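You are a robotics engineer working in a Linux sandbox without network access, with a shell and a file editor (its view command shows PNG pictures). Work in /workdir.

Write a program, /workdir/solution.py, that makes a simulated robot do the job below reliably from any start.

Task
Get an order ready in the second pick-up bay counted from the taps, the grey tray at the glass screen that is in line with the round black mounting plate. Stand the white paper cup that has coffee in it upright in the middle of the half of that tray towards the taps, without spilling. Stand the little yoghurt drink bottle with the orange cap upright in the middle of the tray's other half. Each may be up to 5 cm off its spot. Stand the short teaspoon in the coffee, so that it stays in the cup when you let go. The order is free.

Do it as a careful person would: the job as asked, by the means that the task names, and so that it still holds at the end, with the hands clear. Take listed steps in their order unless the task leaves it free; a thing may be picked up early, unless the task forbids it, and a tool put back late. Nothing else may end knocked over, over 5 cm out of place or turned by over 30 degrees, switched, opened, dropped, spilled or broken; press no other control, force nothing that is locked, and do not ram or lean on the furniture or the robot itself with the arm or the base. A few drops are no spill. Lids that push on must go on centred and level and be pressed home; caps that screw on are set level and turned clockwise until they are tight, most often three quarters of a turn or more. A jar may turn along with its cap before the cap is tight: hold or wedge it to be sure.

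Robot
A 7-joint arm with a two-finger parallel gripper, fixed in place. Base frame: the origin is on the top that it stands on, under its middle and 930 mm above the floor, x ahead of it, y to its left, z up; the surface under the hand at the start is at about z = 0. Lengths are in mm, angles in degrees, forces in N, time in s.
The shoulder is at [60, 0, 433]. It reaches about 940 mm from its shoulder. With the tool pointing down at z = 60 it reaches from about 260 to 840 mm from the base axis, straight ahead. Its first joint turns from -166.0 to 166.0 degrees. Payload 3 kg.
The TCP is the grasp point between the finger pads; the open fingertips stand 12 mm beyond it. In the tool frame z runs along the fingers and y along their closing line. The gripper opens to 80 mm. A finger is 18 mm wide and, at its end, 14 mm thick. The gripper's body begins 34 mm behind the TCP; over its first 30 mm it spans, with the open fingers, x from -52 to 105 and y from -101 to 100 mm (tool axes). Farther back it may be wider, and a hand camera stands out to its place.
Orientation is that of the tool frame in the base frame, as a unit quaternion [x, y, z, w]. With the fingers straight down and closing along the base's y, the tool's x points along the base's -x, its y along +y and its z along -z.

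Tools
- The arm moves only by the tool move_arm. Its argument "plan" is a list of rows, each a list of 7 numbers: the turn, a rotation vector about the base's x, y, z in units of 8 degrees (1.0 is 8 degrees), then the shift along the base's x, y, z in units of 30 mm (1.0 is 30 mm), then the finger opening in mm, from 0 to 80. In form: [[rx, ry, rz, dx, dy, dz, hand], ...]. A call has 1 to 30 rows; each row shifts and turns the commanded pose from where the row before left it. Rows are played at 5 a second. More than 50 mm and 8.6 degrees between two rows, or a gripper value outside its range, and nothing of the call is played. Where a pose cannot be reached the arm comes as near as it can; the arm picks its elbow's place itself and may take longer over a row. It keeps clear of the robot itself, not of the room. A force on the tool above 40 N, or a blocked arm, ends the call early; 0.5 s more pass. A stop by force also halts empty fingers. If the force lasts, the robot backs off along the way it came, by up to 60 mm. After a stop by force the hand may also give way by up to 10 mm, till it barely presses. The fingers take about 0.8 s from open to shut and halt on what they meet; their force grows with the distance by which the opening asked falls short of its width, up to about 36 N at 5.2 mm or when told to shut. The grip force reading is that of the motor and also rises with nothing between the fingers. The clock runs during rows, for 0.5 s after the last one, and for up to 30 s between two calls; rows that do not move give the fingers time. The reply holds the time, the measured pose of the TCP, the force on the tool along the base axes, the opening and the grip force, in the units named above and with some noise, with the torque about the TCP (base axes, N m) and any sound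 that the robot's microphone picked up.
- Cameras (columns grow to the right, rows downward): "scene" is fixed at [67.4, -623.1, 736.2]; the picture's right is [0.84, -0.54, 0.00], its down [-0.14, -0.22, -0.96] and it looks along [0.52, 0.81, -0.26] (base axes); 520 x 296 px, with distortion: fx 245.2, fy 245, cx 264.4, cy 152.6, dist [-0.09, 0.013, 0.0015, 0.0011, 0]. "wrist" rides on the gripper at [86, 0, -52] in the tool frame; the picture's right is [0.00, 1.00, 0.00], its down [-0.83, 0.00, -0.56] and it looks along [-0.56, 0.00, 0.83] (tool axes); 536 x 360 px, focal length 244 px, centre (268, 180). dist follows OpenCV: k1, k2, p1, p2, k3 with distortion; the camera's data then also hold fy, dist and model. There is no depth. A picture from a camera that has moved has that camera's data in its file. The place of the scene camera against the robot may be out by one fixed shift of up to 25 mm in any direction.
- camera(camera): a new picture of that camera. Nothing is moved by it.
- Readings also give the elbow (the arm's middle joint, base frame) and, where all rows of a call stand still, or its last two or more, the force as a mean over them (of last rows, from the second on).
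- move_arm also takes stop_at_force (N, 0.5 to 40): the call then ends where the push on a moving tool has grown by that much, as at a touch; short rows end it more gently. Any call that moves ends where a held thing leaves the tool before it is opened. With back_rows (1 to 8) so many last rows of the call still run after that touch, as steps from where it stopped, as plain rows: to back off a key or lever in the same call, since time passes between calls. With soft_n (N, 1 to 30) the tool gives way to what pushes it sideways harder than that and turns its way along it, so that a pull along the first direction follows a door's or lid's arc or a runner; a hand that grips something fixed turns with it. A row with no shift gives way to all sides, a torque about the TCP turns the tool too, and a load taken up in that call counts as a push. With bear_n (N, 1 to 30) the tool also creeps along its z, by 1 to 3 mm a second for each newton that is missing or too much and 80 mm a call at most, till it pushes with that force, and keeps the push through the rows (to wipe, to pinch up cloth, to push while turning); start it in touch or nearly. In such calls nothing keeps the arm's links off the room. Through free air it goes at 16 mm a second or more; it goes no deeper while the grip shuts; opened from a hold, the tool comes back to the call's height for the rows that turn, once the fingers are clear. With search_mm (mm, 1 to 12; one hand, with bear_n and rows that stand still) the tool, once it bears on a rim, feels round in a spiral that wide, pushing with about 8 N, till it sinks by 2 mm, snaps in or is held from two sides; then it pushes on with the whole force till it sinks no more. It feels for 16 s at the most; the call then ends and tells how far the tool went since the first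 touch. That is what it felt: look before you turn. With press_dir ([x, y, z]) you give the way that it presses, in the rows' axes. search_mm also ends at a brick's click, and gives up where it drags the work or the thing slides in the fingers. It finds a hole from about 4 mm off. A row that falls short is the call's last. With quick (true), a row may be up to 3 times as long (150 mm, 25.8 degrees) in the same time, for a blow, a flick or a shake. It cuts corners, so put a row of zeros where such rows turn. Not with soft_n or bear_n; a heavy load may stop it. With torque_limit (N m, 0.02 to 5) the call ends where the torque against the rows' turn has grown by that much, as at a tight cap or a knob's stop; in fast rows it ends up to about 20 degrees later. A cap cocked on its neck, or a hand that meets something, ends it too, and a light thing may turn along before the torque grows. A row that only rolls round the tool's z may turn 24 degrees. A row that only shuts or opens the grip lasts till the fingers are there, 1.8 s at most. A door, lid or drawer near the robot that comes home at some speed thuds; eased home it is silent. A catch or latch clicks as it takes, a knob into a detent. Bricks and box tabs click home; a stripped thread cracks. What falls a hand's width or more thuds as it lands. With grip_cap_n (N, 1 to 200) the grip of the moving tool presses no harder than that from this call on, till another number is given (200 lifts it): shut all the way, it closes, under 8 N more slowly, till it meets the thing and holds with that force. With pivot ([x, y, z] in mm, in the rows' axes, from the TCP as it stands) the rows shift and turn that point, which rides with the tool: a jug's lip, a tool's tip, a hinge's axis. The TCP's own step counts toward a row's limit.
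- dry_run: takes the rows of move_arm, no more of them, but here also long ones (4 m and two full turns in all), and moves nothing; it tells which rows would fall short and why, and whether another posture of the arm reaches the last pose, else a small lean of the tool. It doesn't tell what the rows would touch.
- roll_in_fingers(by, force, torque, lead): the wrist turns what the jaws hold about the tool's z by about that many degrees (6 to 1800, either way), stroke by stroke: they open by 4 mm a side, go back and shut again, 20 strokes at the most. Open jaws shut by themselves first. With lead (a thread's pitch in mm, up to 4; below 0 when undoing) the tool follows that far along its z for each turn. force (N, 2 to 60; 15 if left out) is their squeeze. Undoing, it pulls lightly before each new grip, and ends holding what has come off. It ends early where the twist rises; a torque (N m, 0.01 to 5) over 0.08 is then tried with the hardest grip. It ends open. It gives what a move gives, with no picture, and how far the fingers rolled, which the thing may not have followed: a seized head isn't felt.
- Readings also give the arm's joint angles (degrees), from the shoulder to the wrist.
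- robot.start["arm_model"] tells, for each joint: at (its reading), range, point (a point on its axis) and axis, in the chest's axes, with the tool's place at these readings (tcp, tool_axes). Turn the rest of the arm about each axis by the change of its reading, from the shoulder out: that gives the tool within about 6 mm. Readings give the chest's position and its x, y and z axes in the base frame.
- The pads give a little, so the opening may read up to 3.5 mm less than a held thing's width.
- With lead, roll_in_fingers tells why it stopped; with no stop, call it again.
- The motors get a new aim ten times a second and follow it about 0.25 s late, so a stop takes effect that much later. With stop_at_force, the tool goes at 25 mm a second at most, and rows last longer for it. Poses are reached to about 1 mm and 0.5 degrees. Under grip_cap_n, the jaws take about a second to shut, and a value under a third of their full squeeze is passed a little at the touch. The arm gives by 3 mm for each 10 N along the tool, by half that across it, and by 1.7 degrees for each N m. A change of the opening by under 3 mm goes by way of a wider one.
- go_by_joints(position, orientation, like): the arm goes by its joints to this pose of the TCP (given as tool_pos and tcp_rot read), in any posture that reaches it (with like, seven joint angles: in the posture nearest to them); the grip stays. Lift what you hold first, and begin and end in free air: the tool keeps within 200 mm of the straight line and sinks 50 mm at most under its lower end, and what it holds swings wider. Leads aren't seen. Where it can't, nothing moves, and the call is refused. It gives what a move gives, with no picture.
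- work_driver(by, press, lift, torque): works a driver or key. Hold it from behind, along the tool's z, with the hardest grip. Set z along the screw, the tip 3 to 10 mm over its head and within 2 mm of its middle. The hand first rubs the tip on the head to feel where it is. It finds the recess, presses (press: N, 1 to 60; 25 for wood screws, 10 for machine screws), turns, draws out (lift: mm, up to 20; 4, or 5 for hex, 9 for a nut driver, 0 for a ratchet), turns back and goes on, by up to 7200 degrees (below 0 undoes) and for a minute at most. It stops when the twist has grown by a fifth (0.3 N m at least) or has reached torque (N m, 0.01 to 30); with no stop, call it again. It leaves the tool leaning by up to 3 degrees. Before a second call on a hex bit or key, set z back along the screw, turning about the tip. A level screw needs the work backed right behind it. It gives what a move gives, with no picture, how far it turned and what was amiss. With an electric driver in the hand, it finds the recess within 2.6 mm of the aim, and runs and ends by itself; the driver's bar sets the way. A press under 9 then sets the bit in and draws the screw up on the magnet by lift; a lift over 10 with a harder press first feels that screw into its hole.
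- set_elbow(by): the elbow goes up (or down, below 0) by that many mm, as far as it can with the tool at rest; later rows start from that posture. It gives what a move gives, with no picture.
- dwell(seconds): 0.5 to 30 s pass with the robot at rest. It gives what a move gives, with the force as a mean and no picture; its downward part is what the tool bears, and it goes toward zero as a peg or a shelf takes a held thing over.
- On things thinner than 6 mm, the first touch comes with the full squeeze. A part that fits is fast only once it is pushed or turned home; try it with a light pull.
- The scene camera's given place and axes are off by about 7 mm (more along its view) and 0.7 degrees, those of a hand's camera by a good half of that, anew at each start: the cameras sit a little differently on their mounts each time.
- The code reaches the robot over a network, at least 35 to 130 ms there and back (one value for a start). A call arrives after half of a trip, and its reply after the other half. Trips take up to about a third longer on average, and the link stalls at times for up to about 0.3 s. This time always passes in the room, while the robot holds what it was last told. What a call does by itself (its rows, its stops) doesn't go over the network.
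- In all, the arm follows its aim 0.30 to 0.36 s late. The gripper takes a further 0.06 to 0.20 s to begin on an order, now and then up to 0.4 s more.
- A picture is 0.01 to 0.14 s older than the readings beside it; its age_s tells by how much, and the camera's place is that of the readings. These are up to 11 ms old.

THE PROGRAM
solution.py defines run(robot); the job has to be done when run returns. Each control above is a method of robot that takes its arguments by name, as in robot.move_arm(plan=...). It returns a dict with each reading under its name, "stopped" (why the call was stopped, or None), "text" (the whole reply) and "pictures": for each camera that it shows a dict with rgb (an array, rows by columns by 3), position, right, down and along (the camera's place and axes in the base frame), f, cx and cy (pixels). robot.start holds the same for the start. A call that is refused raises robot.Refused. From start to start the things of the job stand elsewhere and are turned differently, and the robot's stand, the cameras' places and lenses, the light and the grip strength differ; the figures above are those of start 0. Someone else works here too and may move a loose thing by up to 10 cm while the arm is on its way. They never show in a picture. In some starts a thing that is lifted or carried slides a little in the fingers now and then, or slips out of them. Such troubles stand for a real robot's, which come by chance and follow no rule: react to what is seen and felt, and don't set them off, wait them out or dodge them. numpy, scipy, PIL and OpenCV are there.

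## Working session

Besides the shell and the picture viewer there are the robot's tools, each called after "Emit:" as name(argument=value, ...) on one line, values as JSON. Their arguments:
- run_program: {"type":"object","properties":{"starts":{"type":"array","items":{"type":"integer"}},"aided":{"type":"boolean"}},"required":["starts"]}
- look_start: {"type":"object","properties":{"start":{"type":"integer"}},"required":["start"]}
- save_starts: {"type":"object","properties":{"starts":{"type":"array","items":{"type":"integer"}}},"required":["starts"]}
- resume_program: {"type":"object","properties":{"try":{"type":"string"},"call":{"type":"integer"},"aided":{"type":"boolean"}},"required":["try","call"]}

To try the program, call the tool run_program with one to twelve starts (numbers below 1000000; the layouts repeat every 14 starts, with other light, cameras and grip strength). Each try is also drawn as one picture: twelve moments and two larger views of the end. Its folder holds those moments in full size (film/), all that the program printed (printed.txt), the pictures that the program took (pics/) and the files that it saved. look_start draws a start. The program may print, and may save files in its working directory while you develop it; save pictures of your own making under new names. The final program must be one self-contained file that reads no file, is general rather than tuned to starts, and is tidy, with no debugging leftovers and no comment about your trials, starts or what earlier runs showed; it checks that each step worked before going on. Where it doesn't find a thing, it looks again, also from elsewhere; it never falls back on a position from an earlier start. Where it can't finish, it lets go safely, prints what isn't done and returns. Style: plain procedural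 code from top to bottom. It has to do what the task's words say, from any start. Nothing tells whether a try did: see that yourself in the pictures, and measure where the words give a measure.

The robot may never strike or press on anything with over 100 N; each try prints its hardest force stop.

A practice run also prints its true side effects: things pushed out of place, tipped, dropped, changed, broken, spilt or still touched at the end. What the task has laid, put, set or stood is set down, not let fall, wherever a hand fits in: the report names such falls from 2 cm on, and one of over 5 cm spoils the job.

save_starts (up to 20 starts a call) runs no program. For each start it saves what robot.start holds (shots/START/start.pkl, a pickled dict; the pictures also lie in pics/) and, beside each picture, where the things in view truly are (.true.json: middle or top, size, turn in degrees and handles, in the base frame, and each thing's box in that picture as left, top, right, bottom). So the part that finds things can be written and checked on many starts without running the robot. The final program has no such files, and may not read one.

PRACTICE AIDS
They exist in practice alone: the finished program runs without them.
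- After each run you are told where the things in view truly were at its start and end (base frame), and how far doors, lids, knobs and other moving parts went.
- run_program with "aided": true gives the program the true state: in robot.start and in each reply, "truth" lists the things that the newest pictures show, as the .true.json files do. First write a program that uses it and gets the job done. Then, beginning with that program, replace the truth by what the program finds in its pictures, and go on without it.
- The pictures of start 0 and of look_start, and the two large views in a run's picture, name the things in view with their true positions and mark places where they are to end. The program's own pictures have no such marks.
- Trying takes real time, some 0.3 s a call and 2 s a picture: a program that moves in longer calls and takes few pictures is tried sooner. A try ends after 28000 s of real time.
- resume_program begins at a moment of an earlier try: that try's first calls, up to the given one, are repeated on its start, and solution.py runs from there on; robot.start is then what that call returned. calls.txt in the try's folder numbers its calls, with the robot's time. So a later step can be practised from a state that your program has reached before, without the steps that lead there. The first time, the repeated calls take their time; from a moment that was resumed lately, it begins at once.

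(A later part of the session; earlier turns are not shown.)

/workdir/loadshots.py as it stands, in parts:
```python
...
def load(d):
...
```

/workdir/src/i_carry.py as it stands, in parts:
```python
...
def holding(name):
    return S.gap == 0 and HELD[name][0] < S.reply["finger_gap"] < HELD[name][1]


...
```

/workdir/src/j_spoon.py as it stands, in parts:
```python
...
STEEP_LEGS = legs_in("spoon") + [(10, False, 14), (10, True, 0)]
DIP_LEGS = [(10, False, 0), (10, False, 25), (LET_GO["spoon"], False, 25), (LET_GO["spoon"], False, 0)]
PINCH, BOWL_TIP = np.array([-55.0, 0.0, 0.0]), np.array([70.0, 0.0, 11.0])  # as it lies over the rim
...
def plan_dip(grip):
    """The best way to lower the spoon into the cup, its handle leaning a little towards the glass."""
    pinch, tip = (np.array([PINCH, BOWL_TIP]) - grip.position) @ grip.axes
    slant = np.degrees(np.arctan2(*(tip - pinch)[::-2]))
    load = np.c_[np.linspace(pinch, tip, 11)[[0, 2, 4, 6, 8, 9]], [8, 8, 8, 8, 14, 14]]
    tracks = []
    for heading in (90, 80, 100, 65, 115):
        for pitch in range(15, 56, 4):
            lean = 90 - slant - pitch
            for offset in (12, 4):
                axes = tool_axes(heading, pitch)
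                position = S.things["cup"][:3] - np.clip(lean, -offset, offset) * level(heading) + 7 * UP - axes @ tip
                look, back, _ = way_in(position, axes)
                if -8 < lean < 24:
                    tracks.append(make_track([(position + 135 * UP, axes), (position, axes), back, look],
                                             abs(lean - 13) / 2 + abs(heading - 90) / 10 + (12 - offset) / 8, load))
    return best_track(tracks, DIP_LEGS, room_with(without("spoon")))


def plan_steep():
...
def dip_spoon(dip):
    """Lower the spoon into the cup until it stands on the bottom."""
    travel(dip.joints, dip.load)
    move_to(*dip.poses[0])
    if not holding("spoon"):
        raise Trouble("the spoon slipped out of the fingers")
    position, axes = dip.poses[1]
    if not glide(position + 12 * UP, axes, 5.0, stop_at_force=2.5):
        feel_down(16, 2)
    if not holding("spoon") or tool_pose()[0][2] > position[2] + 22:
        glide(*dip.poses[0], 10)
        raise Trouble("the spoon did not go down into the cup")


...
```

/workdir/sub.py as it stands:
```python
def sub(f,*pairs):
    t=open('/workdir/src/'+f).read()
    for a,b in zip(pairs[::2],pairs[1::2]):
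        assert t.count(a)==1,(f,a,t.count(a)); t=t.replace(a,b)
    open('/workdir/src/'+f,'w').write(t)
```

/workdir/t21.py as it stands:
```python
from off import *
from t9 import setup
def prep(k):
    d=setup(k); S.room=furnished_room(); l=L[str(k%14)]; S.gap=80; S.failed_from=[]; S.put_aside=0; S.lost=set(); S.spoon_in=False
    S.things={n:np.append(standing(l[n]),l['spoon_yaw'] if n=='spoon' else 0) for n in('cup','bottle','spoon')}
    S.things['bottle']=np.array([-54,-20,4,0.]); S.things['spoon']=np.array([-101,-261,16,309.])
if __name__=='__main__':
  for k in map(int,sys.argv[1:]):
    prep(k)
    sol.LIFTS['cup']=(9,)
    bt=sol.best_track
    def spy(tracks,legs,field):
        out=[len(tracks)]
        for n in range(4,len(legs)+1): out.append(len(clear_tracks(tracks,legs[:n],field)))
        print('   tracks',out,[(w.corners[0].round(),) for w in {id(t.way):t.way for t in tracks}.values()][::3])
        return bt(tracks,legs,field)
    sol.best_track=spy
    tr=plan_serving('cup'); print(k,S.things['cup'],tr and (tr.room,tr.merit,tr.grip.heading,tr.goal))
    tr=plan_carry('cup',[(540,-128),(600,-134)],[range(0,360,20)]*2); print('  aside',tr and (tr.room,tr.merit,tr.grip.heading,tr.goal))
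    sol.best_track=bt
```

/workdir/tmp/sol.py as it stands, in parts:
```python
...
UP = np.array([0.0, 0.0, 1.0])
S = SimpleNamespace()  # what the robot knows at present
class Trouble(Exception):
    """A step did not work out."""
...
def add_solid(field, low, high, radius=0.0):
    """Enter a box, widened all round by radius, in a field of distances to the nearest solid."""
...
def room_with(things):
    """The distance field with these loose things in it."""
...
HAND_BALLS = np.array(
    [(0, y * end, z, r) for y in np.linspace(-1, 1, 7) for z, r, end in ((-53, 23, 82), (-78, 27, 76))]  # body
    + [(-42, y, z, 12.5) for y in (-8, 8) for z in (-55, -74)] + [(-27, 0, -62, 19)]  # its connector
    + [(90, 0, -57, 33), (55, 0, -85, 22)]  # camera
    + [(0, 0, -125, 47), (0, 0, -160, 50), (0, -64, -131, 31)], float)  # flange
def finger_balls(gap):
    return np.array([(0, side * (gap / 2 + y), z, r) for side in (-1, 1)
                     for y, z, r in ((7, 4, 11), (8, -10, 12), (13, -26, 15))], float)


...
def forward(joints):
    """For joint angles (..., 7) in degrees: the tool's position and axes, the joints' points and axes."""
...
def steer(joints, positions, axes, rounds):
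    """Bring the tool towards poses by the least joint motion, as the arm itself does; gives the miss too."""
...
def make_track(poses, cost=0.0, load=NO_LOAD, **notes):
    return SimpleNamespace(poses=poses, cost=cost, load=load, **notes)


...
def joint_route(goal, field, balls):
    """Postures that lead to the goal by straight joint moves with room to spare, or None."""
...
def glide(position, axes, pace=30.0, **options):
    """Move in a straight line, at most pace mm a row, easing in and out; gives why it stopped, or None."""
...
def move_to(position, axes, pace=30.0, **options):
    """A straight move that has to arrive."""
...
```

View /workdir/tmp/a.png

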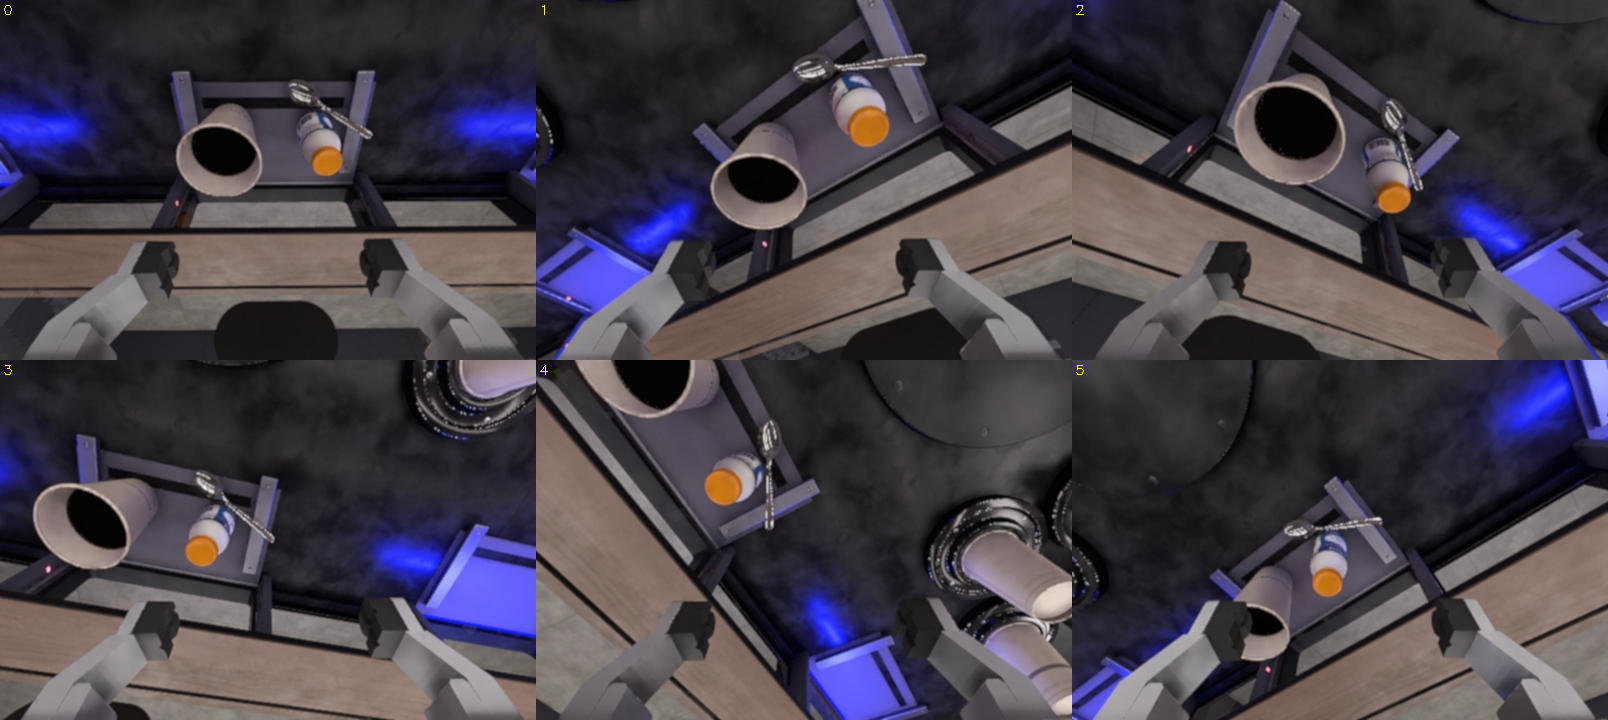

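```bash
cd /workdir; python3 - <<'E'
from sub import sub
sub('j_spoon.py',
'''DIP_LEGS = [(10, False, 0), (10, False, 25),''','''DIP_LEGS = [(10, True, 0), (10, False, 0), (10, False, 25),''',
'''    """The best way to lower the spoon into the cup, its handle leaning a little towards the glass."""''',
'''    """The best way to bring the spoon from over the open counter into the cup, leaning a little to the glass."""''',
'''            for offset in (12, 4):
''','''            for offset, short in ((12, 190), (4, 190), (12, 140), (4, 140), (12, 70), (4, 70)):
''',
'''                    tracks.append(make_track([(position + 135 * UP, axes), (position, axes), back, look],
                                             abs(lean - 13) / 2 + abs(heading - 90) / 10 + (12 - offset) / 8, load))
''','''                    above = position + 130 * UP
                    cost = abs(lean - 13) / 2 + abs(heading - 90) / 10 + (12 - offset) / 8 + (190 - short) / 15
                    tracks.append(make_track([(above - (0, short, 0), axes), (above, axes), (position, axes), back, look],
                                             cost, load))
''',
'''    move_to(*dip.poses[0])
    if not holding("spoon"):
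        raise Trouble("the spoon slipped out of the fingers")
    position, axes = dip.poses[1]
''','''    move_to(*dip.poses[1])
    if not holding("spoon"):
        raise Trouble("the spoon slipped out of the fingers")
    position, axes = dip.poses[2]
''',
'''        glide(*dip.poses[0], 10)
''','''        glide(*dip.poses[1], 10)
''')
E
cat > t24.py <<'E'
from t21 import *
for k in map(int,sys.argv[1:]):
    prep(k); S.things['cup']=np.array([52,-22,4,0.])
    for pose in ([-101,-261,16,309.],[85,-264,16,229.]):
        S.things['spoon']=np.array(pose); tr=plan_steep()
        if not tr: print(k,pose,'none'); continue
        q=tr.joints[None]
        for p,A in tr.poses: q,_=steer(q,p[None],A[None],10)
        S.reply=dict(S.reply); S.reply['joint angles']=q[0]; S.gap=0
        dp=plan_dip(tr.grip)
        field=room_with(S.things); add_solid(field,(-900,-1100,0),(1000,200,105))
        route=joint_route(dp.joints,field,np.vstack([HAND_BALLS,finger_balls(0),dp.load]))
        pts=[]; a=q[0]
        for b in route or []:
            for s in np.linspace(0,1,6)[1:]:
                p,A,_,_=forward(a+s*(b-a)); pts.append((p+A@dp.load[2,:3]).round().astype(int).tolist())
            a=b
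        print(k,pose[:2],'merit %.0f'%dp.merit,'q',dp.joints.round(),'dist %.0f'%np.linalg.norm(dp.joints-q[0]),pts)
E
python3 t24.py 0 1 2 7 10 13
```

```text
0 [-101, -261] merit 42 q [ -43.   42.   80.  145. -131.   30.   97.] dist 200 [[-71, -167, 194], [-30, -85, 264], [13, -22, 349], [47, 15, 436], [66, 30, 505], [98, 7, 406], [111, -30, 326], [104, -74, 266], [83, -118, 229], [52, -158, 215]]
0 [85, -264] merit 45 q [ -55.   51.   86.  155. -132.   38.   92.] dist 212 [[79, -289, 160], [76, -317, 175], [81, -341, 188], [91, -364, 200], [107, -383, 211], [152, -318, 192], [191, -244, 190], [227, -167, 208], [265, -97, 250], [310, -44, 314], [262, -67, 281], [211, -95, 255], [158, -128, 236], [105, -166, 222], [52, -208, 215]]
1 [-101, -261] merit 44 q [ 57.  61. -85. 157. 132.  44. -83.] dist 224 [[-109, -260, 186], [-142, -252, 245], [-194, -240, 321], [-246, -230, 413], [-278, -218, 515], [-293, -201, 438], [-265, -181, 355], [-193, -169, 280], [-82, -174, 229], [52, -208, 215]]
1 [85, -264] merit 45 q [ 55.  45. -86. 154. 133.  33. -96.] dist 221 [[52, -215, 163], [9, -173, 186], [-42, -137, 214], [-97, -109, 249], [-157, -89, 289], [-159, -100, 253], [-153, -107, 230], [-140, -110, 222], [-125, -109, 232], [-111, -106, 258], [-80, -126, 240], [-47, -146, 227], [-14, -166, 218], [19, -187, 214], [52, -208, 215]]
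2 [-101, -261] merit 45 q [ -38.   52.   88.  155. -127.   50.  101.] dist 213 [[-72, -229, 189], [-35, -197, 239], [7, -165, 293], [50, -138, 349], [88, -119, 403], [118, -112, 344], [128, -119, 291], [119, -139, 248], [92, -169, 221], [52, -208, 215]]
2 [85, -264] merit 41 q [ -37.   44.   88.  154. -127.   44.  106.] dist 220 [[50, -220, 185], [11, -173, 239], [-31, -125, 313], [-78, -85, 407], [-127, -63, 522], [-41, -42, 421], [24, -55, 336], [60, -91, 272], [68, -145, 231], [52, -208, 215]]
7 [-101, -261] merit 26 q [ -23.   47.   89.  155. -125.   50.  106.] dist 206 [[-84, -234, 157], [-67, -209, 171], [-53, -183, 187], [-42, -157, 205], [-33, -132, 225], [-43, -130, 212], [-61, -131, 214], [-86, -135, 233], [-110, -142, 268], [-129, -154, 316], [-90, -144, 293], [-51, -139, 270], [-15, -138, 250], [19, -143, 231], [50, -150, 215]]
7 [85, -264] merit 24 q [ -16.   66.   92.  156. -120.   83.  114.] dist 228 [[89, -248, 160], [91, -236, 175], [94, -225, 191], [98, -214, 207], [102, -204, 223], [102, -295, 188], [110, -338, 176], [94, -326, 180], [33, -277, 214], [-60, -219, 317], [-32, -195, 294], [-6, -177, 272], [18, -166, 250], [37, -160, 231], [53, -158, 215]]
10 [-101, -261, 16, 309.0] none
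10 [85, -264] merit 35 q [  13.   50.   67.  119. -116.   44.   97.] dist 174 [[80, -251, 174], [75, -225, 208], [67, -183, 253], [50, -133, 317], [24, -86, 405], [40, -70, 356], [51, -63, 310], [57, -65, 270], [57, -74, 238], [51, -88, 215]]
13 [-101, -261] merit 41 q [  85.  -51.  -93.  157. -133.   35.   90.] dist 226 [[16, -146, 259], [112, -96, 383], [180, -94, 414], [173, -120, 334], [51, -208, 215]]
13 [85, -264] merit 42 q [ -86.   57.   85.  151. -129.   47.   93.] dist 213 [[34, -225, 188], [-19, -184, 244], [-80, -143, 320], [-153, -115, 418], [-236, -115, 537], [-126, -56, 441], [-33, -43, 352], [29, -66, 279], [56, -109, 231], [52, -158, 215]]
```

```bash
cd /workdir; ls; ls src; wc -l src/*; ls runs | tail -8
```

```text
brief.sh
build.py
crop.py
data.py
dev.py
e1.py
e2.py
e3.py
e4.py
e5.py
e6.py
geo.py
kin.py
layouts.json
lib0.py
loadshots.py
meas.py
mkd.py
mkx.py
off.py
pics
runs
sheet.py
shots
solution.py
src
start0
sub.py
t1.py
t10.py
t11.py
t12.py
t13.py
t14.py
t15.py
t16.py
t17.py
t18.py
t19.py
t2.py
t20.py
t21.py
t22.py
t23.py
t24.py
t3.py
t4.py
t5.py
t6.py
t7.py
t8.py
t9.py
t_coarse.py
t_edges.py
t_starts.py
tmp
truths.py
view.py
x1.py
x2.py
x3.py
x4.py
x5.py
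x6.py
x7.py
a_head.py
b_camera.py
c_kiosk.py
d_things.py
e_room.py
f_plan.py
g_move.py
h_look.py
i_carry.py
j_spoon.py
k_main.py
   57 src/a_head.py
   85 src/b_camera.py
   91 src/c_kiosk.py
  230 src/d_things.py
  166 src/e_room.py
  128 src/f_plan.py
   93 src/g_move.py
  112 src/h_look.py
  225 src/i_carry.py
  110 src/j_spoon.py
  143 src/k_main.py
 1440 total
031_start105
031_start109
031_start110
031_start111
031_start206
031_start98
031_start99
032_start102
```

```bash
cd /workdir; cat src/a_head.py src/b_camera.py src/c_kiosk.py
```

```text
"""Get an order ready in the second pick-up bay: coffee, yoghurt drink and teaspoon.

Lengths are in mm. Places are given in the kiosk's frame, which the program finds in its
pictures: the origin is on the counter under the middle of the grey tray, x runs along the
glass screen towards the taps, y towards the glass and z up.
"""
from types import SimpleNamespace

import cv2
import numpy as np
from scipy.optimize import least_squares
from scipy.spatial.transform import Rotation

UP = np.array([0.0, 0.0, 1.0])
S = SimpleNamespace()  # what the robot knows at present


class Trouble(Exception):
    """A step did not work out."""


# ---------------------------------------------------------------- geometry

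def unit(v):
    v = np.asarray(v, float)
    return v / np.maximum(np.linalg.norm(v, axis=-1, keepdims=True), 1e-9)


def level(degrees):
    """Level unit vectors in the given compass directions."""
    a = np.radians(degrees)
    return np.stack([np.cos(a), np.sin(a), 0 * a], -1)


def turn(axis, degrees):
    return Rotation.from_euler(axis, degrees, degrees=True).as_matrix()


def tool_axes(heading, pitch=0.0):
    """The hand camera looks towards heading; a pitch above 0 swings the fingers that way."""
    return turn("z", heading) @ turn("y", -pitch) @ np.diag([-1.0, 1.0, -1.0])


def to_kiosk(position, axes, kiosk=None):
    x, y, yaw = S.kiosk if kiosk is None else kiosk
    back = turn("z", -yaw)
    return back @ (np.asarray(position) - [x, y, 0]), back @ axes


def to_base(position, axes):
    forth = turn("z", S.kiosk[2])
    return forth @ position + [S.kiosk[0], S.kiosk[1], 0], forth @ axes


def tool_pose():
    return to_kiosk(S.reply["tool_pos"], Rotation.from_quat(S.reply["tcp_rot"]).as_matrix())


# ---------------------------------------------------------------- pictures

def prepare(picture, wrist):
    """A picture with its log brightness and a mask of what the fingers leave in view."""
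    rgb = np.asarray(picture["rgb"], np.float32)
    shot = SimpleNamespace(
        rgb=rgb, wrist=wrist, light=np.log(rgb.max(2) + 15), clear=np.ones(rgb.shape[:2], np.float32),
        eye=np.array(picture["position"], float), dist=picture.get("dist"),
        axes=np.array([picture["right"], picture["down"], picture["along"]], float).T,
        focal=np.array([picture["f"], picture.get("fy", picture["f"])]),
        centre=np.array([picture["cx"], picture["cy"]], float))
    if wrist:
        position, axes = tool_pose()
        inner = S.reply["finger_gap"] / 2 - 2
        for side in (-1, 1):
            corners = np.array([(x, side * (inner + y), z) for x in (-12, 10)
                                for y, z in ((0, 14), (17, 14), (0, -12), (12, -32), (30, -32))])
            outline = cv2.convexHull(project(shot, position + corners @ axes.T).astype(np.int32))
            cv2.fillConvexPoly(shot.clear, outline, 0)
    return shot


def snap(camera="wrist"):
    return prepare(S.robot.camera(camera=camera)["pictures"][camera], camera == "wrist")


def camera_pose(shot, kiosk=None, mount=None):
    """The camera's place and axes, with the measured error of the hand camera's mount taken out."""
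    eye, axes = shot.eye, shot.axes
    if shot.wrist:
        mount = S.mount if mount is None else mount
        eye, axes = eye + axes @ mount[:3], axes @ Rotation.from_rotvec(np.radians(mount[3:])).as_matrix()
    return to_kiosk(eye, axes, kiosk)


def project(shot, points, kiosk=None, mount=None):
    eye, axes = camera_pose(shot, kiosk, mount)
    local = (points - eye) @ axes
    flat = local[..., :2] / np.maximum(local[..., 2:], 1e-3)
    if shot.dist is not None:
        r2 = np.minimum((flat ** 2).sum(-1, keepdims=True), 9)
        flat = flat * (1 + shot.dist[0] * r2 + shot.dist[1] * r2 ** 2)
    return np.where(local[..., 2:] > 1e-3, np.clip(shot.centre + shot.focal * flat, -9e3, 9e3), -9e3)


def back_project(shot, pixel, height):
    """Where the hand camera's ray through a pixel meets a level plane."""
    eye, axes = camera_pose(shot)
    ray = axes @ np.append((pixel - shot.centre) / shot.focal, 1)
    return eye + ray * (height - eye[2]) / min(ray[2], -1e-3)


def sample(image, pixels):
    """The image's values at an array of pixel places; 0 outside."""
    flat = pixels.reshape(-1, 2).astype(np.float32)
    padded = np.vstack([flat, np.zeros((-len(flat) % 1024 + 1024, 2), np.float32)]).reshape(-1, 1024, 2)
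    values = cv2.remap(image, padded, None, cv2.INTER_LINEAR).reshape(-1, *image.shape[2:])
    return values[:len(flat)].reshape(pixels.shape[:-1] + image.shape[2:])


def plane_grid(low, high, step, height):
    x, y = np.meshgrid(np.arange(low[0], high[0], step), np.arange(low[1], high[1], step))
    return np.stack([x, y, np.full(x.shape, float(height))], -1)


def seek_edges(shot, image, points, inward, reach, least):
    """Near each point, the edge where the image grows brighter along inward.

    Gives the edges' pixel places, their normals and which of them were seen."""
    pixels = project(shot, points)
    tangent = unit(project(shot, points + np.cross(UP, inward)) - pixels)
    normal = tangent[:, ::-1] * [1, -1]
    normal *= np.sign(((project(shot, points + inward) - pixels) * normal).sum(1, keepdims=True))
    offsets = np.arange(-reach - 1, reach + 1.01, 0.5)
    line = pixels[:, None] + offsets[:, None] * normal[:, None]
    profile = sum(sample(image, line + k * tangent[:, None]) for k in (-1, 0, 1)) / 3
    slope = profile[:, 2:] - profile[:, :-2]
    offsets = offsets[1:-1]
    k = 1 + (slope * np.exp(-0.5 * (offsets / reach) ** 2))[:, 1:-1].argmax(1)
    before, peak, after = (slope[np.arange(len(k)), k + i] for i in (-1, 0, 1))
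    shift = offsets[k] + np.clip(0.25 * (after - before) / np.maximum(2 * peak - before - after, 1e-6), -1, 1)
    in_view = sample(shot.clear, line).min(1) > 0.99
    return pixels + shift[:, None] * normal, normal, in_view & (peak > least), in_view


# ---------------------------------------------------------------- finding the kiosk

BAYS = (535.0, 0.0, -535.0)  # counted from the taps; the outer two are lit blue
TRAY_TOP = 4.0


def kiosk_edges(spacing):
    """Points along the kiosk's marked edges, and the directions to their bright sides."""
    edges = [((590, -560), (726, -560), 19), ((726, -560), (726, -195), 21),  # drip tray
             ((726, -195), (590, -195), 19), ((590, -195), (590, -560), 19),
             ((-800, 15), (780, 15), 177.5)]  # ledge
    for bay in BAYS:
        tray = [((-98, -80), (98, -80), 2.5), ((98, 84.3), (-98, 84.3), 5),  # front and back
                ((90, -60.3), (-90, -60.3), 3.5), ((-90, -44.8), (90, -44.8), 2),  # slot
                ((95.5, -49), (95.5, -56), 3.5), ((-95.5, -56), (-95.5, -49), 3.5),
                ((134, -75), (134, 50), 4), ((-134, 50), (-134, -75), 4)]  # sides
        edges += [((a[0] + bay, a[1]), (b[0] + bay, b[1]), z) for a, b, z in tray]
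    points, inward = [], []
    for a, b, z in edges:
        a, b = np.append(a, z), np.append(b, z)
        count = max(round(np.linalg.norm(b - a) / spacing), 1)
        points += [a + (k + 0.5) / count * (b - a) for k in range(count)]
        inward += [np.cross(UP, unit(b - a))] * count
    return np.array(points), np.array(inward)


def top_view_features(shots, height, half, step):
    """Edge directions and blueness on a level plane round the robot, seen from above."""
    ground = plane_grid((-half, -half), (half, half), step, height)
    total, count = 0, 0
    for shot in shots:
        pixels = project(shot, ground, kiosk=np.zeros(3))
        seen = cv2.erode(sample(shot.clear, pixels), np.ones((5, 5)))
        light = sample(cv2.GaussianBlur(shot.light, (0, 0), 1.0), pixels)
        gx, gy = cv2.Sobel(light, cv2.CV_32F, 1, 0) / 8, cv2.Sobel(light, cv2.CV_32F, 0, 1) / 8
        rgb = sample(shot.rgb, pixels)
        blue = np.clip((rgb[..., 2] - rgb[..., :2].max(-1)) / (rgb[..., 2] + 40) * 4 - 0.6, 0, 1)
        size = np.hypot(gx, gy) + 0.08
        total, count = total + np.stack([gx / size * seen, gy / size * seen, blue * seen]), count + seen
    return [cv2.GaussianBlur(layer / np.maximum(count, 1) ** 0.5, (0, 0), 1.0) for layer in total]


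def match_kiosk(shots):
    """The kiosk's rough pose that suits the pictures best, its score and the best rival's score."""
    half, step, window = 2400, 6, 75
    points, inward = kiosk_edges(25)
    weights = inward * np.where(points[:, 2:] > 10, 0.6, 1.0)
    patches = np.array([(bay + x, y, TRAY_TOP) for bay in BAYS for x in (-70, 0, 70) for y in (-20, 30)])
    points = np.vstack([points, patches])
    weights = np.vstack([weights, np.outer(np.where(patches[:, 0] ** 2 > 1e4, 0.8, -2.0), UP)])
    layers = np.digitize(points[:, 2], (10, 100))
    groups = [[shot for shot in shots if shot.wrist == wrist] for wrist in (True, False)]
    features = [[top_view_features(group, z, half, step) for z in (4, 15, 172)] for group in groups]
    found = []
    for yaw in np.arange(-180, 180, 1.5):
        spin = turn("z", yaw)
        middle = (spin @ [-100, 650, 0])[:2]
        cells = np.round(((points @ spin.T)[:, :2] + middle + half) / step).astype(int) - window
        scores = np.zeros((2, 2 * window, 2 * window), np.float32)
        for (i, j), weight, layer in zip(cells, weights @ spin.T, layers):
            for k in np.flatnonzero(abs(weight) > 0.05):
                for score, feature in zip(scores, features):
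                    score += float(weight[k]) * feature[layer][k][j:j + 2 * window, i:i + 2 * window]
        score = scores[0] + cv2.dilate(scores[1], np.ones((11, 11)))
        for _ in range(2):
            j, i = np.unravel_index(score.argmax(), score.shape)
            found.append((score[j, i], *(middle + (np.array([i, j]) - window) * step), yaw))
            score[max(j - 15, 0):j + 15, max(i - 15, 0):i + 15] = 0
    found = np.array(sorted(found, reverse=True))
    apart = (abs((found[:, 3] - found[0, 3] + 180) % 360 - 180) > 8) | (np.hypot(*(found - found[0])[:, 1:3].T) > 120)
    return found[0, 1:], found[0, 0], found[apart][0, 0]


def fit_kiosk(shots):
    """Refine the kiosk's pose and the hand camera's mount; gives the share of edges that fit."""
    points, inward = kiosk_edges(10)
    slack = np.array([3.0, 3.0, 3.0, 0.35, 0.35, 0.35])
    for reach in (12, 8, 5, 3, 2):
        edges = [seek_edges(shot, shot.light, points, inward, reach, 0.08) for shot in shots]

        def misfit(x):
            errors = [((project(shot, points[seen], x[:3], x[3:]) - pixels[seen]) * normal[seen]).sum(1)
                      for shot, (pixels, normal, seen, _) in zip(shots, edges)]
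            return np.concatenate(errors + [np.tile(x[3:] / slack, 30) * 0.25])

        fit = least_squares(misfit, np.append(S.kiosk, S.mount), loss="cauchy", f_scale=reach / 4, x_scale="jac",
                            max_nfev=15)
        S.kiosk, S.mount = fit.x[:3], fit.x[3:]
    return (abs(fit.fun[:-30 * 6]) < 1.2).sum() / max(sum(edge[3].sum() for edge in edges), 100)
```

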